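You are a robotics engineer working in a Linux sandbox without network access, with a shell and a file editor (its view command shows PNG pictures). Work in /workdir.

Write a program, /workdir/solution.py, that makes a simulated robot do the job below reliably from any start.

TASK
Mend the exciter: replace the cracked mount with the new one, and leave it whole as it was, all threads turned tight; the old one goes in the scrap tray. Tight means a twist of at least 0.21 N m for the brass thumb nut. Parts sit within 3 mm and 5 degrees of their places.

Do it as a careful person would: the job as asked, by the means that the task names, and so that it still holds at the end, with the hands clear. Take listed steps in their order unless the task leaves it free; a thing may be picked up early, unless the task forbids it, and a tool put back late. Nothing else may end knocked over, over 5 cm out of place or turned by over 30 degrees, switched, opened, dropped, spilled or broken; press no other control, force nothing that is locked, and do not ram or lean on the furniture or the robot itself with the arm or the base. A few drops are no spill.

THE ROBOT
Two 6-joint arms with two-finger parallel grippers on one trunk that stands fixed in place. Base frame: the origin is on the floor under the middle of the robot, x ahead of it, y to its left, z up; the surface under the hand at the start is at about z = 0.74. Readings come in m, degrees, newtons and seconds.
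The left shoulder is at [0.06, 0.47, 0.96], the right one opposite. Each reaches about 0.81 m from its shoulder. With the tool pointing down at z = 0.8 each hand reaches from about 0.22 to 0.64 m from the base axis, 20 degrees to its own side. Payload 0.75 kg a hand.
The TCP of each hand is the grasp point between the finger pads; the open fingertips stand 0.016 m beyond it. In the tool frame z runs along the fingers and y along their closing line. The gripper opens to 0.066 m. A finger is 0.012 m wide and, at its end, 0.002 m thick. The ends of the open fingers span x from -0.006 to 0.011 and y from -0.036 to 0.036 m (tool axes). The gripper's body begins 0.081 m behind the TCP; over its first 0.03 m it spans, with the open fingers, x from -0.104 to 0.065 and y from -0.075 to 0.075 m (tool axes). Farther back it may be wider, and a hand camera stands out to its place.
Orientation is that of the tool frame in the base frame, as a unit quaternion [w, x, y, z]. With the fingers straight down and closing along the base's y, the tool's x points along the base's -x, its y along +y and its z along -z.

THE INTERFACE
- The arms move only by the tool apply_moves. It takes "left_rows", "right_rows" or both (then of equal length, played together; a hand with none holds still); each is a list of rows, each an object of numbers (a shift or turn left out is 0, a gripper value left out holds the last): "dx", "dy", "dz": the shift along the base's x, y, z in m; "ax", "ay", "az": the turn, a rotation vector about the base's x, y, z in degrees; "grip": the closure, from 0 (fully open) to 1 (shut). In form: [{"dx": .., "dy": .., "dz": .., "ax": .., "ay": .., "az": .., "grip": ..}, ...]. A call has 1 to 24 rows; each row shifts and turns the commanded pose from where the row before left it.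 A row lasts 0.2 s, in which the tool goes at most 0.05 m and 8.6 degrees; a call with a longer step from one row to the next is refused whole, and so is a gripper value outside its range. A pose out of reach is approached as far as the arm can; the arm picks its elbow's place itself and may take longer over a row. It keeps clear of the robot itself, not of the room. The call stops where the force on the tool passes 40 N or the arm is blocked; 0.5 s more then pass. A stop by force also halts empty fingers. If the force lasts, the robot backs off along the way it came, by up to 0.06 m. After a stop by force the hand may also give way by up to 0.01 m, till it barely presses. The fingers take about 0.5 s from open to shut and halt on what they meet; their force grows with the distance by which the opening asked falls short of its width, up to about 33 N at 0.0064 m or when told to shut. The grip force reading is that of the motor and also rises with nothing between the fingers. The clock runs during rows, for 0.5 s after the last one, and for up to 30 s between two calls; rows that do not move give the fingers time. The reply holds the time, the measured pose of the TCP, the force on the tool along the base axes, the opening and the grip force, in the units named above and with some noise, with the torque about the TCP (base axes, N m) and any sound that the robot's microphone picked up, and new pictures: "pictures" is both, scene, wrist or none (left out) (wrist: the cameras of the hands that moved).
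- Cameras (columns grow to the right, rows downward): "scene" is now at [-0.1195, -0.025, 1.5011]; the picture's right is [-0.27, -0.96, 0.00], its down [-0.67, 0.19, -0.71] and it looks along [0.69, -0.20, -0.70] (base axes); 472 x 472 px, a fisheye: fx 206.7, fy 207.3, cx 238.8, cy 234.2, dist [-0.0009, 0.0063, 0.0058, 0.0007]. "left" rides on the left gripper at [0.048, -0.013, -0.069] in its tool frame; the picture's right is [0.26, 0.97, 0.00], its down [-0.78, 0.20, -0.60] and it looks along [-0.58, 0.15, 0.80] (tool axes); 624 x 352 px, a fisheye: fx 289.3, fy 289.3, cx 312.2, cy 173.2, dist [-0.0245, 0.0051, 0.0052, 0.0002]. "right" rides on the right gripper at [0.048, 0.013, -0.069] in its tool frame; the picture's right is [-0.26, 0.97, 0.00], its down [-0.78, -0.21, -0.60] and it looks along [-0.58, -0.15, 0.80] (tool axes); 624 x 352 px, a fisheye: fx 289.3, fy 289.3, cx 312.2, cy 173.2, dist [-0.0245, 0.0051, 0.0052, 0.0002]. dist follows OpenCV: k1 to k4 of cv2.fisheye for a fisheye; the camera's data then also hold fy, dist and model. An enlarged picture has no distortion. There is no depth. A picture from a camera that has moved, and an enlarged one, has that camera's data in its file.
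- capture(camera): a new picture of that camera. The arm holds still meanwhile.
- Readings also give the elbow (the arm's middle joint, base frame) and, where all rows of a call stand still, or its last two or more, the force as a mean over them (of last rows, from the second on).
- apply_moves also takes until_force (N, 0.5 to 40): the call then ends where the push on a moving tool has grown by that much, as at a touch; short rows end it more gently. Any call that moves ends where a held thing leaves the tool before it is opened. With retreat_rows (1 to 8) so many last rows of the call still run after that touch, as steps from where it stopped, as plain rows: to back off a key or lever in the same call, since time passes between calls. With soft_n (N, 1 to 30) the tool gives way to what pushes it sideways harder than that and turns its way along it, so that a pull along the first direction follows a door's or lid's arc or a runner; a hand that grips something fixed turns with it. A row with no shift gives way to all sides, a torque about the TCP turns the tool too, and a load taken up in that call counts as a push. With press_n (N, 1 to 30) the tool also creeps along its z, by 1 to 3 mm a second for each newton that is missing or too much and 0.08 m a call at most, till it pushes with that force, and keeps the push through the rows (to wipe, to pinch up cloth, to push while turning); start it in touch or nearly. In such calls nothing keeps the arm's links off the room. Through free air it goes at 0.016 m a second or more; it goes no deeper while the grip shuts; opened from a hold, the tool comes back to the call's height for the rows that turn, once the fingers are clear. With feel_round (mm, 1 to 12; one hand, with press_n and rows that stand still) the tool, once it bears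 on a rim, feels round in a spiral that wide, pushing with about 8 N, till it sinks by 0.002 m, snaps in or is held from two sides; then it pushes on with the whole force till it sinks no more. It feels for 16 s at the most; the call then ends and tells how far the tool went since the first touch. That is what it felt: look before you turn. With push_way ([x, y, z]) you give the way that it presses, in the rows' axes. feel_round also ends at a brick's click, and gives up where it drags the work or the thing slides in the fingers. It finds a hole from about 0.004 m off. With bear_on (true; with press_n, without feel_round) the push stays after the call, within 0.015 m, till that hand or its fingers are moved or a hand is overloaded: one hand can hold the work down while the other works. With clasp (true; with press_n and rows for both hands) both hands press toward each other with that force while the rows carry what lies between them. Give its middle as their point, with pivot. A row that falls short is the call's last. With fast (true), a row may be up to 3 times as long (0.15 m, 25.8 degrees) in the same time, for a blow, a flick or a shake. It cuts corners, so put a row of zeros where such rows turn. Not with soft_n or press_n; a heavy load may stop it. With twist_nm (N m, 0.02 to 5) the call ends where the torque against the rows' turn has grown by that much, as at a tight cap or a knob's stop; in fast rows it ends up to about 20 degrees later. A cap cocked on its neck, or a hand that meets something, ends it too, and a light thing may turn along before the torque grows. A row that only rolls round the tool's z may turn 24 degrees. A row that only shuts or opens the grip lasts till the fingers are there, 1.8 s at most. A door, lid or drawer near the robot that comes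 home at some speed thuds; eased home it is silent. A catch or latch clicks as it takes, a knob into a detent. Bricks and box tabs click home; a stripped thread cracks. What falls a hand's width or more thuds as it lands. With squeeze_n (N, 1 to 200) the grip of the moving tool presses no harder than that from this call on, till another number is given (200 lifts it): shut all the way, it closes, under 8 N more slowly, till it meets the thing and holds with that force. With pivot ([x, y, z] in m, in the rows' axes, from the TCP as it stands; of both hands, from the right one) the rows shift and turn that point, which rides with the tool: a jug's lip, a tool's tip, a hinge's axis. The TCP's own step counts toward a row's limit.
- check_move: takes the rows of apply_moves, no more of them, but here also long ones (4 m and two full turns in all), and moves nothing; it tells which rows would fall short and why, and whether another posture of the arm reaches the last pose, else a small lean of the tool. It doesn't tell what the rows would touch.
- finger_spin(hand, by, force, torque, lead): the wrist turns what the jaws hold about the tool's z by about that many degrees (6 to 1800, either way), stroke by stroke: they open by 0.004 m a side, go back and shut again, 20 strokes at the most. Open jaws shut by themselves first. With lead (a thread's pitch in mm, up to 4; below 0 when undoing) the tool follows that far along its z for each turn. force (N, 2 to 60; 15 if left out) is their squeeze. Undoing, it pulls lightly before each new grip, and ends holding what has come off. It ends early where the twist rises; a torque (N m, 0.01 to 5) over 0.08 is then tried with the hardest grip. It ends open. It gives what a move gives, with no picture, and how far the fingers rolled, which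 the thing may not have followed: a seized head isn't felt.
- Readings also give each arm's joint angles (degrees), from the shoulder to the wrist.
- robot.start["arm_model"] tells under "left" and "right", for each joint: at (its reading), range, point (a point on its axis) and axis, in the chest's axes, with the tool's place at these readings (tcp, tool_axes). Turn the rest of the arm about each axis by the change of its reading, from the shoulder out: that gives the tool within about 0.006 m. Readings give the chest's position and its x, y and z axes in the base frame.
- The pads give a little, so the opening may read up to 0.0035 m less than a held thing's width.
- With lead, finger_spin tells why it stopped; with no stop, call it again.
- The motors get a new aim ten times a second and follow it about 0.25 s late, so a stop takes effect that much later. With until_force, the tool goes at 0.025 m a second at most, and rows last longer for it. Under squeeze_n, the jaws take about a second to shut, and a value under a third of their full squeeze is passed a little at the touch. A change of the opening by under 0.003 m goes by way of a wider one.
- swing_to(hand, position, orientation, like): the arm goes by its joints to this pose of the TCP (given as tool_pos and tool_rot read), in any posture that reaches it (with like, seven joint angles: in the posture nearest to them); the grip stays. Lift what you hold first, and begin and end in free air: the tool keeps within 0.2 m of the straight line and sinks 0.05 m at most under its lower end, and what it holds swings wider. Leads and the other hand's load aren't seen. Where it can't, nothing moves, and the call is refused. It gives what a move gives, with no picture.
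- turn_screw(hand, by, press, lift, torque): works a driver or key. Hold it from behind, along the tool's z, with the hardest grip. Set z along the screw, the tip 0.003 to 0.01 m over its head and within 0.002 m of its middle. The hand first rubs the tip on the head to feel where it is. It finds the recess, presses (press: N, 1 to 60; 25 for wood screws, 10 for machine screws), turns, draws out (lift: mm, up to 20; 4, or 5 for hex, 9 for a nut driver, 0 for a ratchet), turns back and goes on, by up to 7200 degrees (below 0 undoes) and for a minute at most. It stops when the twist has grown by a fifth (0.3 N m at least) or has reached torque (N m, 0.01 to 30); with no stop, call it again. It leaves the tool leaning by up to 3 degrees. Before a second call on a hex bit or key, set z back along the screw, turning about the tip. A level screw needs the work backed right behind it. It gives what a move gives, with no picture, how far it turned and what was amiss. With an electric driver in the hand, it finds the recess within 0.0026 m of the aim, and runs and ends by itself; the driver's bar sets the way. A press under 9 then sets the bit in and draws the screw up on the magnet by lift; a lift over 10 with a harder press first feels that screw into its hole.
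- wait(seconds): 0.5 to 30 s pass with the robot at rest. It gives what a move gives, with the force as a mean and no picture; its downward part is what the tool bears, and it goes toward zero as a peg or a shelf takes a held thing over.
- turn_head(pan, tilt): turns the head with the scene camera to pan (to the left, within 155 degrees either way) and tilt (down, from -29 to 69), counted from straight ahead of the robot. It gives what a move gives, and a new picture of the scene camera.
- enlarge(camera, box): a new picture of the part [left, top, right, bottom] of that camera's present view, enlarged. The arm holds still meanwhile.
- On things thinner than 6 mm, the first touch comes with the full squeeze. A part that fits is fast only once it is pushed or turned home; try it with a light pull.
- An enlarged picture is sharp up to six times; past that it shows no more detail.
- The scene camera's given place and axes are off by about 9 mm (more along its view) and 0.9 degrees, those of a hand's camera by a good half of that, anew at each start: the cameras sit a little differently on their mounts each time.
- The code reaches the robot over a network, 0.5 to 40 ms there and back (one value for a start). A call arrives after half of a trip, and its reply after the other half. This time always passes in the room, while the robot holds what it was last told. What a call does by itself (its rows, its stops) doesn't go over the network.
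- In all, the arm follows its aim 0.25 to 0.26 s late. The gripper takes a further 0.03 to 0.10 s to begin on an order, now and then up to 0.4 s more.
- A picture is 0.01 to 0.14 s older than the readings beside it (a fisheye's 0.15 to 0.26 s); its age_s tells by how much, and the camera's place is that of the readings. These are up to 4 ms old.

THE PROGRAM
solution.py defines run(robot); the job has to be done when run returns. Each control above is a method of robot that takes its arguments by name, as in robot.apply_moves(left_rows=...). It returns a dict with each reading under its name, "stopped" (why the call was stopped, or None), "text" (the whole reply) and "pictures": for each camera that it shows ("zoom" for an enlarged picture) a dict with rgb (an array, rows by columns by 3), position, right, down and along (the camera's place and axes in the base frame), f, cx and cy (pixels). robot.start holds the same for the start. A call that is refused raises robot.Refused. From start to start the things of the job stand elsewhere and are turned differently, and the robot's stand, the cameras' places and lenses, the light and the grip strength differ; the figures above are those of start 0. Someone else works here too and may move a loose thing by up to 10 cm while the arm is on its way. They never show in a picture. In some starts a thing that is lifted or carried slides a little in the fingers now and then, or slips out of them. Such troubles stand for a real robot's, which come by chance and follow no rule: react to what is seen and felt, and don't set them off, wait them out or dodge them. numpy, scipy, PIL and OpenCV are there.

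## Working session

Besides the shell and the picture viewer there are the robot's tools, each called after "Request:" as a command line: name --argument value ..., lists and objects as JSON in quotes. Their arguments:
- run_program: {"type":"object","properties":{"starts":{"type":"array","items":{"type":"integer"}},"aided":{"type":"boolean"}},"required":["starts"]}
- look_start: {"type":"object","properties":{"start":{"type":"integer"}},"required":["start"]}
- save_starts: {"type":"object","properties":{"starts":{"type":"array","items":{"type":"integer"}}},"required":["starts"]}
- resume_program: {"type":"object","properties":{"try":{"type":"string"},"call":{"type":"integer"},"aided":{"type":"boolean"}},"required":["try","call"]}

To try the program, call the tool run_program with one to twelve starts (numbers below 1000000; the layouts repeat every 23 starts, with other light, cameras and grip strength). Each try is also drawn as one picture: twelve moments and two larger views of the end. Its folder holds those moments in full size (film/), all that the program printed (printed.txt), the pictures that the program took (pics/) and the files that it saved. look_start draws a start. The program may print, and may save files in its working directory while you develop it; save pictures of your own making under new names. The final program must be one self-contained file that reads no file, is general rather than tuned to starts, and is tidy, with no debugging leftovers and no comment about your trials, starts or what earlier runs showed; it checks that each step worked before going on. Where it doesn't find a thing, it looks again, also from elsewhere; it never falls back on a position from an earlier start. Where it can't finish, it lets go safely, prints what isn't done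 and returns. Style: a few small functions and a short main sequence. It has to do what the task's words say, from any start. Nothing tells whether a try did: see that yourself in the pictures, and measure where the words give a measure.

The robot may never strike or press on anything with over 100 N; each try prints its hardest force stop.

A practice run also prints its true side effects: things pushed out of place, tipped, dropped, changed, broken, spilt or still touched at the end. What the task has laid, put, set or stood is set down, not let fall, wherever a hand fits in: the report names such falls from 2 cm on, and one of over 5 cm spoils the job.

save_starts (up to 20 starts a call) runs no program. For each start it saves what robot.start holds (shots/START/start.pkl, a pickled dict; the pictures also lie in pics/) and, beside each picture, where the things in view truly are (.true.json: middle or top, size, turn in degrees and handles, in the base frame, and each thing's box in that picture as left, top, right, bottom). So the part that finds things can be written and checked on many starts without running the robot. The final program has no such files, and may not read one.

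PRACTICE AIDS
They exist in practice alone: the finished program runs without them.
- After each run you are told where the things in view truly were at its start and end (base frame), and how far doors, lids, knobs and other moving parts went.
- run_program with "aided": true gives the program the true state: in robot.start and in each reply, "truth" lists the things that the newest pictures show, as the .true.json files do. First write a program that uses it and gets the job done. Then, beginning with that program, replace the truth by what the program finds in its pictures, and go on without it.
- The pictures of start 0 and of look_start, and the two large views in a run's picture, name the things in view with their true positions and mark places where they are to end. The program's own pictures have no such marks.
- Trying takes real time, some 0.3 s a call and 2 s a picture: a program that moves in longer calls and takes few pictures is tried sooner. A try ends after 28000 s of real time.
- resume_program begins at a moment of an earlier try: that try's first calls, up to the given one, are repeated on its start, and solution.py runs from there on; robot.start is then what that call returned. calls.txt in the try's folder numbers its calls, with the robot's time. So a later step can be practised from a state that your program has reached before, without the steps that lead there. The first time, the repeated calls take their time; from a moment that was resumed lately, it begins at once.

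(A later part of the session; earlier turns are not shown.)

```bash
cd /workdir/runs; cat > ../dev/strokes.py <<'E'
import sys,re
d,step=sys.argv[1],int(sys.argv[2]); on=False; out=''
for l in open(d+'/notes.txt'):
    if l.startswith('STEP'): on=int(l.split()[1])==step
    if not on: continue
    m=re.match(r'\s*(stroke|gripped|nipped \S+|at|shut|lifted) . tip (\[.*?\]) z (\[.*?\]) F (\[.*?\]) Tz (\S+) gap (\S+) (\S+)',l)
    if m: out+='\n'+' '.join([m[1],m[2],m[3] if m[1]=='at' else '','Tz',m[5],'g',m[6][:-1],m[7][:-1],'STOP' if 'stopped' in l else ''])
    m=re.match(r'\s*TRUE bed \[(\d+).0 (-?\d+).0\] (\S+).00 nut (\d+).00 (\d+)',l)
    if m: out+=' | bed %s %s %s nut %s %s'%m.groups()
    if re.match(r'\s*(GAUGE|TROUBLE|NIP)',l): out+='\n'+l.rstrip()[:70]
print(out)
E
python ../dev/strokes.py 052_start255 4 | tail -48; python ../dev/strokes.py 052_start255 16
```

```text
  GAUGE right nut 3.05
stroke [-0.1 -78.5 68.1]  Tz -0.11 g 27.7 9.5  | bed 493 -11 -91 nut 824 338
stroke [-0.2 -79.6 67.2]  Tz -0.04 g 27.5 10.3  | bed 493 -11 -91 nut 824 69
stroke [-0.5 -79.8 70.8]  Tz -0.01 g 27.9 10.7  | bed 494 -11 -91 nut 825 157
stroke [-0.4 -77.0 72.9]  Tz -0.09 g 28.0 10.1  | bed 494 -11 -91 nut 825 249
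stroke [0.1 -79.2 68.0]  Tz -0.06 g 28.0 10.2  | bed 494 -11 -91 nut 825 338
  GAUGE right nut 4.65
stroke [-0.0 -79.2 71.2]  Tz -0.07 g 27.9 10.7  | bed 494 -11 -91 nut 826 68
stroke [0.0 -78.6 69.6]  Tz 0.00 g 28.1 9.6  | bed 494 -11 -91 nut 826 158
stroke [0.1 -77.3 71.3]  Tz -0.04 g 28.1 10.1  | bed 494 -11 -91 nut 826 249
stroke [0.3 -78.1 70.1]  Tz -0.06 g 28.0 9.8  | bed 494 -11 -91 nut 827 339
stroke [0.1 -77.7 70.6]  Tz 0.00 g 28.1 9.9  | bed 494 -11 -91 nut 827 69
  GAUGE right nut 6.14
stroke [0.2 -79.0 69.6]  Tz -0.08 g 27.8 9.2  | bed 494 -11 -91 nut 827 157
stroke [0.5 -77.9 72.1]  Tz -0.01 g 28.5 11.3  | bed 494 -10 -91 nut 827 249
stroke [0.4 -78.5 71.8]  Tz -0.02 g 27.9 10.1  | bed 494 -10 -91 nut 828 338
stroke [0.1 -78.0 72.3]  Tz -0.05 g 27.5 9.3  | bed 494 -10 -91 nut 829 69
stroke [0.3 -78.3 71.0]  Tz -0.02 g 27.5 9.1  | bed 494 -10 -90 nut 829 159
  GAUGE right nut 7.28
stroke [0.2 -79.1 70.4]  Tz 0.00 g 27.1 8.9  | bed 494 -10 -90 nut 829 247
stroke [0.5 -78.8 70.7]  Tz 0.02 g 27.1 8.7  | bed 494 -10 -90 nut 829 339
stroke [0.4 -75.9 72.0]  Tz 0.01 g 27.5 8.5  | bed 494 -10 -90 nut 829 69
stroke [0.5 -78.7 71.2]  Tz -0.03 g 27.7 9.4  | bed 494 -10 -90 nut 829 159
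stroke [0.5 -79.3 69.5]  Tz -0.06 g 27.6 9.2  | bed 494 -10 -90 nut 828 249
  GAUGE right nut 7.39
at [1.3 -77.2 73.1] [11.2 10.1] Tz 0.06 g 44.6 0.0 
shut [1.3 -76.6 72.3]  Tz -0.02 g 29.5 7.8 
TROUBLE take_off the right hand was stopped in row 9 (right hand): the
at [1.8 -77.2 69.8] [6.3 5.5] Tz -0.03 g 44.3 0.1 
stroke [1.9 -83.6 66.1]  Tz -0.27 g 26.5 33.1  | bed 497 -9 -89 nut 828 277
stroke [10.8 -90.9 69.3]  Tz -0.12 g 18.0 2.1  | bed 501 -6 -87 nut 828 277
stroke [6.7 -87.0 70.5]  Tz 0.04 g 0.9 0.0 STOP | bed 506 -3 -85 nut 828 267
  GAUGE right nut 7.30
stroke [20.4 -70.5 69.7]  Tz 0.02 g 27.4 9.8  | bed 506 -3 -85 nut 829 331
stroke [20.5 -71.1 70.1]  Tz 0.04 g 27.5 9.0  | bed 506 -3 -85 nut 829 62
stroke [20.3 -70.0 71.4]  Tz -0.01 g 27.6 9.5  | bed 506 -3 -85 nut 829 152
stroke [20.5 -71.1 70.2]  Tz 0.03 g 27.5 9.2  | bed 506 -3 -85 nut 829 242
stroke [20.1 -70.6 70.8]  Tz -0.06 g 27.6 9.0  | bed 506 -3 -85 nut 829 332
  GAUGE right nut 7.99
stroke [20.4 -69.3 70.0]  Tz -0.05 g 27.4 9.3  | bed 506 -3 -85 nut 829 61
stroke [20.5 -68.8 70.0]  Tz 0.03 g 27.7 8.9  | bed 506 -3 -85 nut 829 152
stroke [20.5 -68.8 70.0]  Tz -0.02 g 27.6 9.3  | bed 506 -2 -85 nut 829 242
stroke [20.4 -69.4 71.1]  Tz -0.08 g 27.4 9.1  | bed 506 -2 -85 nut 829 332
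stroke [20.4 -68.7 71.6]  Tz -0.02 g 27.4 9.8  | bed 506 -2 -85 nut 829 61
  GAUGE right nut 8.11
at [21.6 -67.9 76.1] [12.0 10.6] Tz -0.02 g 44.3 0.0 
shut [20.8 -68.0 73.2]  Tz -0.03 g 29.7 6.8 
lifted [19.9 -69.7 111.7]  Tz -0.01 g 28.7 31.5 

at [81.4 -188.3 5.2] [13.3 7.2] Tz 0.04 g 44.3 0.1 
shut [81.1 -187.9 4.9]  Tz 0.05 g 28.8 32.5 
lifted [80.8 -187.3 114.3]  Tz -0.03 g 28.8 33.5 
  GAUGE right nut 6.74
at [23.1 -69.8 72.7] [10.0 8.5] Tz 0.06 g 43.9 0.0 
stroke [13.0 -71.0 68.7]  Tz 0.13 g 28.3 11.0  | bed 511 -5 -86 nut 828 15
stroke [12.9 -70.9 68.4]  Tz 0.15 g 28.2 10.7  | bed 511 -5 -86 nut 827 283
stroke [12.7 -70.8 68.5]  Tz 0.07 g 28.1 11.0  | bed 511 -5 -86 nut 827 193
stroke [12.6 -70.9 68.9]  Tz 0.11 g 28.3 11.1  | bed 511 -5 -86 nut 827 103
stroke [13.7 -71.2 69.5]  Tz 0.11 g 28.0 11.5  | bed 511 -5 -86 nut 826 13
  GAUGE right nut 5.53
stroke [13.7 -71.3 68.9]  Tz 0.11 g 28.1 11.2  | bed 511 -5 -86 nut 826 283
stroke [13.5 -71.2 69.1]  Tz 0.08 g 28.5 12.3  | bed 511 -5 -86 nut 826 192
stroke [12.9 -71.2 68.8]  Tz 0.14 g 28.5 11.9  | bed 511 -5 -86 nut 825 103
stroke [13.9 -71.4 70.3]  Tz 0.04 g 28.5 11.3  | bed 511 -5 -86 nut 825 12
stroke [13.8 -71.2 69.5]  Tz 0.10 g 28.3 12.4  | bed 511 -5 -86 nut 825 282
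  GAUGE right nut 3.65
stroke [13.9 -71.9 70.0]  Tz 0.01 g 28.4 12.0  | bed 511 -5 -86 nut 824 194
stroke [14.5 -71.7 69.2]  Tz 0.07 g 28.3 11.7  | bed 511 -5 -86 nut 824 101
stroke [14.0 -71.5 68.5]  Tz 0.11 g 28.5 11.7  | bed 511 -5 -86 nut 824 12
stroke [13.0 -71.6 68.6]  Tz 0.07 g 28.1 11.1  | bed 511 -5 -86 nut 824 282
stroke [12.9 -71.6 67.7]  Tz 0.11 g 28.6 12.1  | bed 511 -5 -86 nut 823 193
  GAUGE right nut 2.48
stroke [15.3 -72.1 69.2]  Tz 0.05 g 28.5 11.7  | bed 511 -5 -86 nut 823 102
stroke [16.3 -72.1 70.0]  Tz 0.10 g 28.1 12.8  | bed 511 -5 -86 nut 823 10
stroke [14.1 -72.3 69.7]  Tz 0.10 g 28.6 11.6  | bed 511 -5 -86 nut 822 283
stroke [16.4 -72.6 72.0]  Tz 0.10 g 27.7 10.2  | bed 511 -5 -86 nut 822 191
stroke [15.1 -72.0 68.5]  Tz 0.13 g 28.2 12.0  | bed 512 -5 -86 nut 822 103
  GAUGE right nut 1.00
stroke [14.5 -72.1 68.1]  Tz 0.07 g 28.5 12.0  | bed 512 -5 -86 nut 821 13
stroke [13.5 -72.3 68.5]  Tz 0.08 g 28.5 11.6  | bed 512 -5 -86 nut 821 283
stroke [14.5 -72.5 69.3]  Tz 0.05 g 28.1 11.2  | bed 512 -5 -86 nut 821 191
stroke [14.0 -72.6 68.6]  Tz 0.07 g 28.3 11.8  | bed 512 -5 -86 nut 820 104
stroke [7.4 -69.4 66.5]  Tz -0.08 g 7.7 1.5 STOP | bed 516 -5 -85 nut 820 83
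  GAUGE right nut -0.50
gripped [34.0 -77.1 67.4]  Tz -0.04 g 0.1 26.3  | bed 526 1 -80 nut 820 84
NIP 0
stroke [23.9 -75.1 69.4]  Tz 0.01 g 0.3 0.0  | bed 519 7 -82 nut 820 84
stroke [26.3 -76.0 65.2]  Tz 0.03 g 0.2 19.2  | bed 522 27 -80 nut 820 84
stroke [24.4 -72.6 63.6]  Tz 0.06 g 0.0 0.1  | bed 522 27 -80 nut 820 84
stroke [26.8 -74.5 68.2]  Tz 0.01 g 0.0 19.5  | bed 523 27 -80 nut 820 84
stroke [25.7 -74.8 67.1]  Tz 0.01 g 0.2 19.8  | bed 523 27 -80 nut 820 84
  GAUGE right nut -0.19
gripped [42.5 -35.5 68.7]  Tz 0.06 g 28.3 33.3  | bed 523 27 -80 nut 820 84
nipped 0.13 [42.5 -35.8 68.6]  Tz 0.19 g 28.3 33.2  | bed 523 27 -80 nut 820 80
nipped 0.19 [42.2 -36.1 68.8]  Tz 0.23 g 28.3 33.0  | bed 523 27 -80 nut 820 75
nipped 0.29 [42.3 -36.4 68.7]  Tz 0.37 g 28.3 33.1  | bed 523 27 -80 nut 820 70
nipped 0.42 [42.2 -36.4 68.5]  Tz 0.42 g 28.3 33.5  | bed 523 27 -80 nut 820 67
NIP 0.42
  GAUGE right nut -0.47
```

```bash
cd /workdir/dev; cat p7_work.py; wc -l p*.py; diff <(cat bak046/p7_work.py) p7_work.py
```

```text
# ---------------------------------------------------------------- carrying

FIRM, GENTLE = 200, 9


def reach_for(scene, hand, part, width, goal):
    """Lower the open fingers round a part, to the pose that goal() gives once it has been seen from close by."""
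    hand.width = width
    hand.grip(width + ROOM, squeeze_n=FIRM)
    above = 0.038 if part.kind == "platform" else 0.032 if fallen(part, part.frame()) else 0.018
    scene.travel(hand, raised(goal(), above) @ pose((0, 0, -0.03)))
    scene.watch(hand, part.on or part)
    hand.move(raised(goal(), above))
    scene.watch(hand, part.on or part)
    hand.settle(goal(), 0.002, 1)
    hand.move(goal(), pace=0.008)
    hand.settle(goal(), 0.0012, 0.002)
    st(hand, 'at')  # DBG


def squeeze_for(scene, part):
    """A small part binds on its stud unless the fingers let it find its own way."""
    return GENTLE if part.kind in ROUND and scene.stud_under(part) is not None else FIRM


def take(scene, part, end):
    """Pick a part up so that it can be put at a frame. Gives the plan for that.

    The closing fingers can turn a loosened nut back into its thread, so it gets a last turn out before it is lifted.
    """
    way = plan(scene, part, part.frame(), end)
    note('PLAN', part.name, end[:3, 3] * 1e3, way.cost, way.hand and (way.hand.side, round(way.width * 1e3), *np.round([*way.take[1:], *way.put[1:], tilt_of(way.rest)]).astype(int).tolist()))  # DBG
    if way.cost > 500:
        raise Trouble(f"the {part.name} is out of reach")
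    hand = scene.use(way.hand)
    reach_for(scene, hand, part, way.width,
              lambda: hold_at(hand, part, grip_point(part, part.frame()), way.take.heading, way.take.lean))
    wound = [hand.rolled(22)] if part.kind == "nut" and part.on is scene.bed else []
    hand.play([*wound, 0, hand.order, hand.order], squeeze_n=squeeze_for(scene, part))
    st(hand, 'shut')  # DBG
    if not hand.grips():
        raise scene.lose(part)
    part.set(part.frame(), hand)
    part.gripped, part.aslant = part.place, way.put.lean if tilt_of(way.rest) > 6 else None
    hand.load = LOAD.copy() if part.kind == "platform" else None
    hand.move(raised(hand.frame(), CLEAR - part.frame()[2, 3]), pace=0.012)
    hand.play([hand.order], squeeze_n=FIRM)
    st(hand, 'lifted')  # DBG
    scene.watch(hand, part)
    if part.frame()[2, 3] < STUD_TOP + 0.004:
        raise Trouble(f"the {part.name} does not come up")
    return way


def holding(part, frame, heading):
    """The tool's pose that holds a part at a frame: a round one upright, unless it is to be left aslant."""
    tool = inv(part.place)
    if part.kind == "platform":
        return frame @ tool
    attitude = pose(axes=turn([0, 0, heading + 90 - heading_of(tool[:3, 1])]))
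    if part.aslant is not None:
        attitude = tool_at(np.zeros(3), heading, part.aslant) @ part.place
    return landed(part, attitude, frame[:3, 3]) @ tool


def let_go(hand, part):
    hand.load = None
    hand.relax()
    hand.grip(hand.width + ROOM, squeeze_n=FIRM)
    hand.move(raised(hand.frame(), 0.045 if part.kind == "platform" else 0.035), pace=0.01)


def put(scene, part, place, heading):
    """Set the part in the hand down at a place on the board or in the tray."""
    hand = part.on

    def goal(above):
        return raised(holding(part, place.frame(), heading), above)

    scene.travel(hand, goal(0.06 if place.on else 0.02))
    if place.on:
        scene.watch(hand, place.on, part)
        hand.move(goal(0.02))
    scene.watch(hand, part)
    hand.move(goal(-0.004), pace=0.006, touching=True)
    st(hand, 'down'); note('  part', offset(part.frame(), place.frame())[:3] * 1e3, tilt_of(part.frame()))  # DBG
    if part.corners(part.frame())[:, 2].min() > place.frame()[2, 3] + 0.008:
        raise Trouble(f"the {part.name} does not come down")
    tips, spot = 12 < tilt_of(part.frame()) < 80, np.r_[foot(part, part.frame())[:2], place.frame()[2, 3]]
    part.set(settled(part, part.frame(), spot), None)
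    let_go(hand, part)
    view = scene.look(hand, part)
    shot(scene, view, 'put')  # DBG
    if tips or not scene.locate(view, part):
        scene.lose(part, view)
        scene.find(part)


def shift(scene, part, place):
    put(scene, part, place, take(scene, part, place.frame()).put.heading)


def stand_up(scene, part, onward):
    """Put a part on its foot, if it is not; from its head that takes two goes."""
    for _ in range(6):
        if tilt_of(part.frame()) < 8:
            return
        shift(scene, part, parking(scene, part, onward))
    raise Trouble(f"the {part.name} does not stand up")


def bring(scene, part, end):
    """Where no hand can carry a part to a frame in one go, take it halfway first."""
    for _ in range(2):
        stand_up(scene, part, end)
        if plan(scene, part, part.frame(), end).cost < 25:
            return
        shift(scene, part, parking(scene, part, end))


def over_stud(scene, y, height=STUD_TOP):
    return scene.bed.frame() @ pose((0, y, height))


def take_off(scene, part, y):
    """Lay a part of the exciter aside on the board, leaving room there for the platform."""
    if part.kind == "nut" and part.on is scene.bed:
        unscrew(scene, part)
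    kept = [parking(scene, scene.platform, over_stud(scene, 0))] if part is not scene.platform else []
    shift(scene, part, parking(scene, part, over_stud(scene, y), kept))
    stand_up(scene, part, over_stud(scene, y))


def in_tray(scene, part):
    middle = part.corners(inv(scene.tray.frame()) @ part.frame()).mean(0)
    return (np.abs(middle) < [0.04, 0.05, 0.03]).all()


def scrap(scene):
    part, place = scene.cracked, Part("place", pose((0, 0, 0.004)), scene.tray)
    if tilt_of(part.frame()) < 8 or not in_tray(scene, part):
        bring(scene, part, place.frame())
        shift(scene, part, place)
    if not in_tray(scene, part):
        raise Trouble(f"the {part.name} is not in the tray")
    part.set(part.frame(), scene.tray)


def off_stud(scene, part, y, height):
    """How far a part is from a height on the stud at y."""
    where(scene, part.on, part, y)  # DBG
    return (inv(over_stud(scene, y, height)) @ part.frame())[:3, 3]


def slip_on(scene, part, y, heading):
    """Get the part in the hand over the tip of the stud; the platform's ends go on one after the other.

    The platform hides the studs, so look from aside first. The hand sinks toward its shoulder, so aim a little beyond.
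    """
    hand, long = part.on, part.kind == "platform"
    aim = turn([0, 0, hand.bearing(scene.on_bed([0, y, 0]))]) @ [0.0012, 0, 0]

    def goal(above):
        return pose(aim) @ holding(part, over_stud(scene, y, STUD_TOP + above), heading)

    aside = 0.5 * offset(hand.frame(), goal(0.022)) * long * [1, 1, 0, 1, 1, 1]
    for failures in range(8):
        scene.travel(hand, nudged(goal(0.022), aside))
        scene.watch(hand, scene.bed, part)
        if aside.any():
            hand.move(goal(0.022))
        hand.move(goal(0.006))
        scene.watch(hand, scene.bed, part)
        hand.settle(goal(0.004), 0.0008, 0.003)
        off_stud(scene, part, y, STUD_TOP)  # DBG
        for depth in (0, 0.005) if long else (0,):
            hand.feel(goal(-depth), long, failures)
        scene.watch(hand, scene.bed, part)
        miss = off_stud(scene, part, y, STUD_TOP)
        highest = miss[2] + long * abs(part.frame()[2, 1] * STUDS["left"])
        if highest < -0.0025 and norm(miss[:2]) < 0.0045:
            return
        aim = (aim - 0.6 * miss * [1, 1, 0]).clip(-0.002, 0.002)
    raise Trouble(f"the {part.name} does not go on")


def slide_down(scene, part, y, heading, height):
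    """Lower the part in the hand along the stud to a height. Where it catches, feel for the way on."""
    hand = part.on
    hand.play([hand.order], squeeze_n=squeeze_for(scene, part))
    for failures in range(3):
        hand.move(holding(part, over_stud(scene, y, height - 0.004), heading), pace=0.006, touching=True)
        scene.watch(hand, scene.bed, part)
        left = off_stud(scene, part, y, height)[2]
        if left < 0.004:
            return
        hand.feel(holding(part, over_stud(scene, y, height + left), heading), part.kind == "platform", failures)
    raise Trouble(f"the {part.name} does not go down")


def put_on(scene, part, y):
    """Put a part on the stud at y, or the platform on both."""
    seat = SEATS[part.kind] + THREAD * (part.kind == "nut")
    bring(scene, part, over_stud(scene, y))
    way = take(scene, part, over_stud(scene, y))
    slip_on(scene, part, y, way.put.heading)
    for height in (UNDER_THREAD, seat) if part is scene.platform else (seat,):
        slide_down(scene, part, y, way.put.heading, height)
    part.place, part.on = pose((0, y, seat)), scene.bed
    let_go(way.hand, part)
    if abs(gauge(scene, way.hand, part) - seat) > 0.003:
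        raise scene.lose(part)
    if part.kind != "nut":
        part.place = pose((0, y, seat))


def put_on_spare(scene):
    put_on(scene, scene.spare, list(STUDS.values())[scene.mounts.index(scene.cracked)])


def gauge(scene, hand, part):
    """Measure how high a part sits on its stud."""
    view, y = scene.look(hand, part, pushed=True), scene.stud_under(part)
    scene.locate(view, scene.bed, FLAT, part)
    if not scene.locate(view, part, UPRIGHT) or part.place[2, 3] < SEATS[part.kind] - 0.004:
        shot(scene, view, 'lost')  # DBG
        raise scene.lose(part, view)
    part.place = pose((0, y, part.place[2, 3]))
    note('  GAUGE', part.name, (part.place[2, 3] - SEATS[part.kind]) * 1e3); shot(scene, view, 'gauge')  # DBG
    return part.place[2, 3]


# ---------------------------------------------------------------- the thumb nuts

THREAD = 0.007
SEATING, TIGHT, AMPLE = 0.12, 0.26, 0.33


def nut_pose(scene, hand, nut, swing=0):
    """The hand on a nut, leaning no more than its reach asks."""
    point = over_stud(scene, scene.stud_under(nut), (SEATS["nut"] + nut.place[2, 3]) / 2 + 0.007)[:3, 3]
    low, bearing = point * [1, 1, 0] + [0, 0, 0.07], hand.bearing(point)
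    lean = next((lean for lean in range(35) if hand.stretch(tool_at(low, bearing, lean)) < 0.56 + lean / 1500), 35)
    return tool_at(point, bearing + swing, lean) @ pose((0.001, 0, 0))


def reach_nut(scene, nut):
    hand = scene.use(scene.nearest(nut.frame()[:3, 3]))
    reach_for(scene, hand, nut, WIDTH["nut"], lambda: nut_pose(scene, hand, nut))
    return hand


def wind(hand, goal):
    """Open the fingers and roll them round to a pose."""
    if not hand.synced:
        hand.grip(0.04)
        hand.sync()
    hand.play([0.04, hand.rolled(angles(inv(hand.frame()) @ goal)[2])])


def stroke(hand, goal, degrees, squeeze, pace=22, **stop):
    """Grip a nut and turn it, by pace degrees in a row. False if the turn was cut short."""
    start = goal @ pose(axes=turn([0, 0, -degrees / 2]))
    wind(hand, start)
    hand.settle(start, 0.002, 0.0025)
    turns = np.linspace(0, degrees, int(abs(degrees) / pace) + 2)[1:]
    done = hand.play([0, *map(hand.rolled, turns)], squeeze_n=squeeze, **stop)
    st(hand, '  stroke'); truth(hand)  # DBG
    return done


def spin(scene, hand, nut, way, **options):
    """Run a nut a turn and a half along its thread with a light grip, down or up. False if it has got nowhere."""
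    last, goal = nut.place[2, 3], nut_pose(scene, hand, nut)
    span = 100 if tilt_of(goal) > 164 else 72
    free = all(stroke(hand, goal, way * span, 11, **options) for _ in range(round(500 / span)))
    wind(hand, goal)
    return (last - gauge(scene, hand, nut)) * way > 0.0005 and free


def unscrew(scene, nut):
    hand = reach_nut(scene, nut)
    stroke(hand, nut_pose(scene, hand, nut), -50, FIRM, pace=8)
    for _ in range(14):
        near_end = nut.place[2, 3] > SEATS["nut"] + THREAD - 0.001
        if not spin(scene, hand, nut, -1) and near_end:
            return
    raise Trouble(f"the {nut.name} does not come undone")


def nip(scene, hand, nut):
    """Turn a nut on step by step with the hardest grip, the hand swinging round the stud. Gives the greatest twist.

    The fingers slip over the nut's corners, so the swing is long enough to meet a flat.
    """
    start, twist = nut_pose(scene, hand, nut, 20), 0
    wind(hand, start)
    hand.move(start)
    hand.settle(start, 0.0012, 0.002)
    hand.play([0, hand.order, hand.order], squeeze_n=FIRM)
    st(hand, '  gripped'); truth(hand)  # DBG
    for swing in range(15, -21, -5):
        if twist < AMPLE and hand.grips():
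            hand.move(nut_pose(scene, hand, nut, swing), pace=0.008, touching=True)
            twist = max(twist, -hand.reading[:3, 2] @ hand.reply[f"{hand.side}_ft_torque"])
            st(hand, '  nipped %.2f' % (-hand.reading[:3, 2] @ hand.reply[f"{hand.side}_ft_torque"])); truth(hand)  # DBG
    note('NIP', twist)  # DBG
    hand.grip(WIDTH["nut"] + ROOM)
    return twist


def screw_on(scene, nut, y):
    """Put a nut on, run it down, slowly at the end, and nip it up until the twist is ample, or is twice enough."""
    if scene.stud_under(nut) != y:
        put_on(scene, nut, y)
    hand, twist = reach_nut(scene, nut), 0
    for _ in range(20):
        careful = dict(pace=8, twist_nm=SEATING) if nut.place[2, 3] < SEATS["nut"] + 0.003 else {}
        if spin(scene, hand, nut, 1, **careful) or nut.place[2, 3] > SEATS["nut"] + 0.0015:
            continue
        twist, before = nip(scene, hand, nut), twist
        if twist > AMPLE or min(twist, before) > TIGHT:
            let_go(hand, nut)
            gauge(scene, hand, nut)
            print(f"The {nut.name} is tight: {twist:.2f} N m.")
            return
    raise Trouble(f"the {nut.name} does not get tight")


# ---------------------------------------------------------------- the job

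def set_aside(scene, hand, part):
    """Set a part on the board the way it was gripped, as it may have twisted in the fingers, and have it sought."""
    hand.play([hand.order], squeeze_n=squeeze_for(scene, part))
    hand.lift(CLEAR + 0.02 - part.frame()[2, 3])
    if scene.stud_under(part) is not None:
        raise Trouble(f"the {part.name} does not come up")
    hand.play([hand.order], squeeze_n=FIRM)
    hand.sync()
    with suppress(Trouble):
        for other in [other for other in scene.missing if other is not part]:
            scene.find(other)
    part.place = part.gripped
    place = parking(scene, part, over_stud(scene, 0) if part is scene.platform else part.frame()).frame()
    goal = holding(part, place, plan(scene, part, part.frame(), place).put.heading)
    hand.move(raised(goal, CLEAR + 0.02))
    hand.move(raised(goal, 0.02))
    hand.move(raised(goal, -0.004), pace=0.006, touching=True)
    st(hand, 'aside'); note('  part', offset(part.frame(), place)[:3] * 1e3, tilt_of(part.frame()))  # DBG
    part.set(place, None)
    let_go(hand, part)
    scene.lose(part, scene.look(hand, part))


def nearly_seated(scene, part):
    return scene.stud_under(part) is not None and part.frame()[2, 3] < SEATS[part.kind] + 0.012


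def release(scene):
    """Set down what is held, let go of all else and lift the hands."""
    for hand in scene.hands:
        part = scene.held(hand)
        if part and hand.grips() and not nearly_seated(scene, part):
            set_aside(scene, hand, part)
        elif part:
            part.set(part.frame(), None)
            scene.lose(part)
            hand.load = None
        if hand.frame()[2, 3] < CLEAR + 0.04:
            hand.grip(min(max(hand.gap + 0.01, 0.04), OPEN))
            hand.sync()
            hand.lift(CLEAR + 0.05 - hand.frame()[2, 3])


def give_up(scene):
    """Empty the hands, if need be by lowering what they hold on the spot, and take them away."""
    with suppress(Exception):
        release(scene)
    for hand in filter(scene.held, scene.hands):
        part = scene.held(hand)
        fall = part.frame()[2, 3] - scene.ground(part.frame()[None, :3, 3], part)[0, 2]
        with suppress(Exception):
            hand.sync()
            hand.move(raised(hand.frame(), -fall), pace=0.008, touching=True)
        with suppress(Exception):
            part.set(part.frame(), None)
            let_go(hand, part)
    with suppress(Exception):
        scene.clear()


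def recover(scene, failures):
    """Let go and seek what has been lost. A step that keeps failing may mean that the bed or tray has moved."""
    release(scene)
    if failures > 1 and scene.tray in scene.parts:
        scene.check(scene.bed)
        scene.check(scene.tray)
    for part in list(scene.missing):
        scene.find(part)


def attempt(scene, words, step, *things):
    """Do a step; where it fails, recover and try again."""
    for failures in range(10):
        try:
            if failures:
                recover(scene, failures)
            return step(scene, *things)
        except (Trouble, scene.robot.Refused) as error:
            print(f"Could not {words}: {error}.")
            note('TROUBLE', step.__name__, str(error))  # DBG
    raise Trouble(f"trying to {words} fails again and again")


def steps(scene):
    """The job, step by step: what each one is, its function and what it works on."""
    stacks = list(zip(STUDS.values(), scene.nuts, scene.bushes))
    job = [("find the exciter", Scene.find_exciter)]
    job += [(f"find the {part.name}", Scene.find, part) for part in (scene.tray, scene.spare)]
    job += [(f"take off the {part.name}", take_off, part, y) for y, *stack in stacks[::-1] for part in stack]
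    job += [("take off the platform", take_off, scene.platform, 0),
            ("find the cracked mount", Scene.find_cracked),
            ("put the cracked mount in the tray", scrap),
            ("put on the new mount", put_on_spare),
            ("put on the platform", put_on, scene.platform, 0)]
    for y, nut, bush in stacks:
        job += [(f"put on the {bush.name}", put_on, bush, y), (f"screw on the {nut.name}", screw_on, nut, y)]
    return job + [("take the hands away", Scene.clear)]


def run(robot):
    scene = Scene(robot)
    job = steps(scene)
    try:
        while job:
            attempt(scene, *job[0])
            job.pop(0)
        print("The exciter is mended and the cracked mount is in the tray.")
    except Exception as error:
        give_up(scene)
        print(f"Stopped: {error}. Not done: {'; '.join(map(first, job))}.")
   99 p1_geom.py
  151 p2_view.py
   65 p3_parts.py
  275 p4_hand.py
  359 p5_scene.py
  148 p6_plan.py
  443 p7_work.py
   15 plat.py
   17 plot.py
 1572 total
29c29,32
<     """Pick a part up so that it can be put at a frame. Gives the plan for that."""
---
>     """Pick a part up so that it can be put at a frame. Gives the plan for that.
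> 
>     The closing fingers can turn a loosened nut back into its thread, so it gets a last turn out before it is lifted.
>     """
37c40,41
<     hand.play([0, hand.order, hand.order], squeeze_n=squeeze_for(scene, part))
---
>     wound = [hand.rolled(22)] if part.kind == "nut" and part.on is scene.bed else []
>     hand.play([*wound, 0, hand.order, hand.order], squeeze_n=squeeze_for(scene, part))
165c169
<     for _ in range(8):
---
>     for failures in range(8):
175c179
<             hand.feel(goal(-depth), long)
---
>             hand.feel(goal(-depth), long, failures)
189c193
<     for _ in range(3):
---
>     for failures in range(3):
195c199
<         hand.feel(holding(part, over_stud(scene, y, height + left), heading), part.kind == "platform")
---
>         hand.feel(holding(part, over_stud(scene, y, height + left), heading), part.kind == "platform", failures)
```

```bash
cd /workdir/dev; cat p4_hand.py; cat strokes.py; ls ../runs | tail -15
```

```text
# ---------------------------------------------------------------- the arms

OPEN = 0.066
TIP = np.array([0.002, 0, 0.016])
DOWN = np.diag([-1.0, 1.0, -1.0])
SAG = np.array([0, -1.7, -0.65, 0, 0, 0])
FRICTION = np.array([0.12, 1.45, 0.5, 0.2, 0.35, 0.4])
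LOAD = np.array([0, -0.8, -0.5, 0, 0, 0])
# An arm's errors: those of its six joints, of its base's pose and of its tool's pose.
DOUBT = [1, 0.7, 0.7, 2.5, 2.5, 3.5] + [0.015, 0.015, 0.012, 0.1, 0.1, 1.5] + [0.0008] * 3 + [0.3] * 3
DRIFT = [0] * 6 + [0.0004] * 3 + [0] * 6 + [0.05] * 3
JOINTS, NO_SHOULDER, LIGHT = [0, 1, 2, 3, 4, 5], [0, 2, 3, 4, 5], [0, 3, 4, 5]


class Hand:
    """One arm. Its poses are in the bed's frame, corrected by what its camera has seen."""

    def __init__(self, robot, side, base):
        self.robot, self.side, self.base = robot, side, base
        model, chest = robot.start["arm_model"][side], np.array(robot.start["chest position"])
        self.used = np.any(model["axis"], axis=1)
        self.home, self.pivots = np.array(model["at"])[self.used], np.array(model["point"])[self.used] + chest
        self.axes = np.array(model["axis"])[self.used]
        self.axes /= norm(self.axes, axis=1, keepdims=True)
        self.tool = pose(model["tcp"] + chest, Rotation.from_matrix(np.transpose(model["tool_axes"])).as_matrix())
        self.error, self.doubt = np.zeros(18), np.diag(np.square(DOUBT))
        self.sag, self.friction, self.load = SAG.copy(), FRICTION.copy(), None
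        self.read(robot.start)
        self.order, self.synced, self.camera, self.width = self.reading, False, None, OPEN

    def chain(self, joints):
        """The tool's pose at these joint angles, and its step for a degree of each joint."""
        link, axes, pivots = np.eye(4), [], []
        for axis, pivot, matrix in zip(self.axes, self.pivots, turn(self.axes * (joints - self.home)[:, None])):
            axes.append(link[:3, :3] @ axis)
            pivots.append(carry(link, pivot))
            link = link @ pose(pivot - matrix @ pivot, matrix)
        tool = link @ self.tool
        return tool, np.vstack([np.radians(np.cross(axes, tool[:3, 3] - np.array(pivots))).T, np.transpose(axes)])

    def solve(self, goal, joints, free=JOINTS):
        """The joint angles that come nearest to a pose; the light joints alone cannot mind its height."""
        weights, joints = np.array([1000, 1000, 1000 * (free != LIGHT), 0.3, 0.3, 1.5]), joints.copy()
        for _ in range(40):
            tool, jacobian = self.chain(joints)
            miss = offset(goal, tool) * weights
            step = np.linalg.lstsq(jacobian[:, free] * weights[:, None], miss, rcond=None)[0]
            joints[free] += step / max(1, np.abs(step).max() / 10)
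            if np.abs(step).max() < 1e-3:
                return joints
        raise Trouble(f"a pose is out of the {self.side} arm's reach")

    def frame(self, error=None):
        """Where the tool is."""
        error = self.error if error is None else error
        return nudged(self.base, error[6:12]) @ self.chain(self.joints + error[:6])[0] @ nudged(np.eye(4), error[12:])

    def joints_for(self, goal, near, free=JOINTS):
        goal = inv(nudged(self.base, self.error[6:12])) @ goal @ inv(nudged(np.eye(4), self.error[12:]))
        return self.solve(goal, near + self.error[:6], free) - self.error[:6]

    def read(self, reply):
        w, x, y, z = reply[f"{self.side}_tool_rot"]
        self.reading = pose(reply[f"{self.side}_tool_pos"], Rotation.from_quat([x, y, z, w]).as_matrix())
        self.joints = np.array(reply[f"{self.side}_joint angles"])[self.used]
        with suppress(Trouble):
            self.joints = self.solve(self.reading, self.joints)
        self.gap, self.reply = reply[f"{self.side}_finger_gap"], reply

    def lead(self, joints, ways=0):
        """The command that brings the joints to these angles from these sides, against weight and friction."""
        lag = self.sag + self.friction * ways
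        lag[1] *= abs(self.chain(joints)[1][2, 1]) / np.radians(0.6)
        return self.chain(joints + lag + (0 if self.load is None else self.load))[0]

    def learn(self, before, aim, ways):
        """Correct the sag and the friction of the joints that have moved by how far they fell short."""
        short = (aim - self.joints).clip(-1, 1) * (ways * (self.joints - before) > 0.3)
        if self.load is None:
            self.sag += 0.25 * short
            self.friction = (self.friction + 0.1 * short * ways).clip(0.5 * FRICTION, 2 * FRICTION)
        else:
            self.load += 0.4 * short

    def sync(self):
        """Give the arm a command that is exactly known, as it is not at the start or after a stop."""
        self.order = self.lead(self.joints)
        like = np.zeros(len(self.used))
        like[self.used] = self.joints
        orientation = np.roll(Rotation.from_matrix(self.order[:3, :3]).as_quat(), 1)
        self.read(self.robot.swing_to(hand=self.side, position=self.order[:3, 3].tolist(),
                                      orientation=orientation.tolist(), like=like.tolist()))
        self.synced = not self.reply["stopped"]

    def play(self, orders, **options):
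        """Command the arm through a list of poses and gaps. False if the call was stopped."""
        rows = []
        for order in orders:
            if np.ndim(order) == 0:
                rows.append({"grip": float(np.clip(1 - order / OPEN, 0, 1))})
                continue
            step = offset(order, self.order).round(7)
            rolls = norm(step[:3]) < 1e-6 and norm(np.cross(step[3:], order[:3, 2])) < 1e-3
            count = int(max(norm(step[:3]) / 0.045, norm(step[3:]) / (23 if rolls else 8.2))) + 1
            rows += [dict(zip(("dx", "dy", "dz", "ax", "ay", "az"), (step / count).tolist()))] * count
            self.order = order
        for row in range(0, len(rows), 24):
            self.read(self.robot.apply_moves(**{f"{self.side}_rows": rows[row:row + 24]}, **options))
            if self.reply["stopped"]:
                note("STOPPED", self.reply["stopped"])  # DBG
                self.order, self.synced = self.reading, False
                return False
        return True

    def move(self, goal, pace=0.025, touching=False):
        """Go straight to a pose, ending slowly.

        The shoulder moves in jerks and cannot raise a load, so the other joints stand in for it then.
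        """
        start, before = self.frame(), self.joints
        step, joints, orders = offset(goal, start), before, []
        length, left = max(norm(step[:3]), norm(step[3:]) / 280), [0]
        while left[-1] <= length:
            left.append(left[-1] + min(pace, 0.001 + 0.6 * left[-1]))
        spared = length < 0.05 and abs(self.joints_for(goal, before)[1] - before[1]) < 1.3
        for share in 1 - np.array(left[-2::-1]) / left[-1]:
            joints, last = self.joints_for(nudged(start, step * share), joints), joints
            if spared or self.load is not None and joints[1] < last[1]:
                with suppress(Trouble):
                    joints = self.joints_for(nudged(start, step * share), last, NO_SHOULDER)
            ways = np.sign((joints - last).round(2))
            orders.append(self.lead(joints, ways))
        if not self.play(orders + orders[-1:]):
            raise Trouble(f"the {self.side} hand was {self.reply['stopped']}")
        if not touching and norm(offset(goal, self.frame())[:3]) > 0.03:
            note('STUCK', offset(goal, self.frame()) * MM, self.joints, joints)  # DBG
            self.sync()
            raise Trouble(f"the {self.side} hand does not get where it is sent")
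        if not touching:
            self.learn(before, joints, ways)
        note('   mv', self.side[0], 'S' if spared else '-', 'short', joints - self.joints, 'ways', ways[1:3], 'dq', (self.joints - before)[1:3], 'q3 %.0f' % joints[2], 'sag', self.sag[[1, 2, 4]], 'fr', self.friction[[1, 2, 4]], 'miss', offset(goal, self.frame()) * MM, '' if self.load is None else self.load)  # DBG

    def lift(self, height):
        """Raise the tool, drawing it in toward the shoulder where the arm would be stretched too far."""
        goal = raised(self.frame(), height)
        inward = 1.2 * max(self.stretch(goal) - 0.59, 0)
        self.move(pose(turn([0, 0, self.bearing(goal[:3, 3])]) @ [-inward, 0, 0]) @ goal)

    def settle(self, goal, across, height, tries=6):
        """Bring the tool within these distances of a pose by small steps, with the shoulder at rest."""
        extra = np.zeros(6)
        for _ in range(tries):
            miss = offset(goal, self.frame())
            if norm(miss[:2]) < across and abs(miss[2]) < height:
                break
            aim = self.joints_for(goal, self.joints, LIGHT if abs(miss[2]) < height else NO_SHOULDER)
            ways = np.sign((aim - self.joints).round(1))
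            self.play([self.lead(aim + extra, ways)] * 2)
            extra += 0.5 * (aim - self.joints).clip(-0.6, 0.6) * np.abs(ways)
        miss = offset(goal, self.frame())
        note('   settle', _, miss * MM)  # DBG
        return norm(miss[:2]) < 2 * across and abs(miss[2]) < 2 * height

    def feel(self, goal, twisting, failures):
        """Bear on what lies under a pose and feel round it with the light joints, till the hand sinks.

        The push is light at first and grows with the failures so far.
        """
        extra, push = np.zeros(6), 0.005 + 0.0015 * min(failures, 4)
        for k in range(9):
            size = max(k - 2, 0) / 3000
            step = size * np.array([np.cos(2.4 * k), np.sin(2.4 * k), 0, 0, 0, 600 * twisting * np.sin(1.3 * k)])
            above = self.frame()[2, 3] > goal[2, 3] + 0.002
            aim = self.joints_for(nudged(goal, step), self.joints, NO_SHOULDER if above else LIGHT)
            aim[2] += (0.001 if above else push) / abs(self.chain(aim)[1][2, 2])
            self.play([self.lead(aim + extra, np.sign((aim - self.joints).round(1)))] * 2)
            note('   feel', k, offset(self.frame(), goal) * MM, step[:2] * 1e3, np.array(self.reply[self.side + '_contact_force']))  # DBG
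            if self.frame()[2, 3] < goal[2, 3] - 0.0035:
                return
            extra[LIGHT] = (0.7 * extra + 0.5 * (aim - self.joints)).clip(-0.8, 0.8)[LIGHT]

    def relax(self):
        """Take all push off the joints, so that the arm rests where it is."""
        self.play([self.lead(self.joints)])

    def rolled(self, degrees):
        """The arm's command, turned about the hand's own axis."""
        return self.order @ pose(axes=turn([0, 0, degrees]))

    def grip(self, gap, **options):
        self.play([gap, self.order], **options)
        return self.gap

    def grips(self):
        """Whether the fingers have stopped at the width of what they were shut on."""
        return -0.008 < self.gap - self.width < 0.003

    def fingers(self, tool):
        return [(FINGERS[side], tool @ pose((0, side * self.gap / 2, 0))) for side in (1, -1)]

    def calibrate(self):
        """Find the camera's place on the hand from the open fingers in its picture."""
        view = View(self.robot.capture(camera=self.side)["pictures"][self.side])
        view.pose = inv(self.reading) @ view.pose
        tool, _, share = view.fit(self.fingers(np.eye(4)), np.eye(4), [0.006, 0.004, 0.007, 0.3, 0.3, 0.3])
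        note('cal', self.side, share)  # DBG
        if share < 0.5:
            raise Trouble(f"the {self.side} hand's camera does not show its fingers")
        self.camera = inv(tool) @ view.pose

    def picture(self):
        self.read(self.robot.apply_moves(**{f"{self.side}_rows": [{}]}, pictures="wrist"))
        view = View(self.reply["pictures"][self.side])
        view.pose, view.screens = self.frame() @ self.camera, self.fingers(self.frame())
        return view

    def register(self, view, things, screens):
        """Learn from the known things in a new picture where the hand is."""
        tool, sizes = self.frame(), np.sqrt(np.diag(self.doubt)) / 100
        effect = np.transpose([offset(self.frame(self.error + e), tool) for e in np.diag(sizes)]) / sizes
        self.doubt += np.diag(np.square(DRIFT))
        prior = effect @ self.doubt @ effect.T
        room = np.linalg.cholesky(prior + np.diag(np.square([0.0015] * 3 + [0.4] * 3)))
        anchor = pose(tool[:3, 3])
        found, blur, share = view.fit([(solids, inv(anchor) @ frame) for solids, frame in things], anchor, room,
                                      [*view.screens, *screens])
        seen = offset(anchor @ inv(found) @ tool, tool)
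        if share > 0.45:
            gain = self.doubt @ effect.T @ inv(prior + blur)
            self.error, self.doubt = self.error + gain @ seen, self.doubt - gain @ effect @ self.doubt
        view.pose, view.screens, view.share = self.frame() @ self.camera, self.fingers(self.frame()), share
        note("look", self.side, seen * MM, share)  # DBG
        return view

    def shoulder(self):
        return carry(self.base, self.pivots[1])

    def bearing(self, point):
        return heading_of(point - self.shoulder())

    def distance(self, point):
        return norm((point - self.shoulder())[..., :2], axis=-1)

    def stretch(self, tool):
        """How far the wrist is from the shoulder."""
        return norm(carry(tool, [0, 0, -0.2]) - self.shoulder())

    def slopes(self, tool):
        """By how many degrees the upper arm rises, the wrist bends, and the forearm rolls to bend it that way."""
        arm = carry(tool, [0, 0, -0.2]) - self.shoulder()
        line, fold = np.degrees([np.arctan2(arm[2], norm(arm[:2])), np.arccos(min(norm(arm) / 0.606, 1))])
        ahead, aside, up = tool[:3, 2] @ turn([0, 0, heading_of(arm)]) @ turn([0, fold - line, 0])
        return line + fold, np.degrees(np.arccos(ahead)), abs(heading_of([-up, aside]))


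class Trouble(Exception):
    """A step has not worked."""


def tool_at(point, heading, lean):
    """The tool's pose with the middle of the fingertips at a point, leaning back from a heading."""
    axes = turn([0, 0, heading]) @ turn([0, -lean, 0]) @ DOWN
    return pose(np.subtract(point, axes @ TIP), axes)


def hand_points(gap):
    """Points on the fingers, the camera and the gripper's body, in the tool's frame."""
    fingers = [(x, side * (gap * 500 + y), 16 - d) for d in (*range(0, 40, 4), 45, 60) for side in (1, -1)
               for x in (-3 - 0.35 * d, 2, 8 + 0.2 * d) for y in (0.1 * d, 2 + 0.41 * d)]
    camera = [(x, y, -55) for x in (30, 50, 70) for y in (-35, -12, 12, 35)]
    body = [(x, y, -81) for x in range(-100, 71, 17) for y in range(-75, 76, 15)]
    body += [(x, y, z) for x in (-100, 65) for y in range(-60, 61, 20) for z in range(-100, -181, -20)]
    return np.array(fingers + camera + body) / 1000
import sys,re
d,step=sys.argv[1],int(sys.argv[2]); on=False; out=''
for l in open(d+'/notes.txt'):
    if l.startswith('STEP'): on=int(l.split()[1])==step
    if not on: continue
    m=re.match(r'\s*(stroke|gripped|nipped \S+|at|shut|lifted) . tip (\[.*?\]) z (\[.*?\]) F (\[.*?\]) Tz (\S+) gap (\S+) (\S+)',l)
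    if m: out+='\n'+' '.join([m[1],m[2],m[3] if m[1]=='at' else '','Tz',m[5],'g',m[6][:-1],m[7][:-1],'STOP' if 'stopped' in l else ''])
    m=re.match(r'\s*TRUE bed \[(\d+).0 (-?\d+).0\] (\S+).00 nut (\d+).00 (\d+)',l)
    if m: out+=' | bed %s %s %s nut %s %s'%m.groups()
    if re.match(r'\s*(GAUGE|TROUBLE|NIP)',l): out+='\n'+l.rstrip()[:70]
print(out)
049_start22
050_start237
051_start22
052_start253
052_start255
052_start257
052_start259
052_start261
052_start263
052_start265
052_start267
052_start269
052_start271
052_start272
052_start91
```

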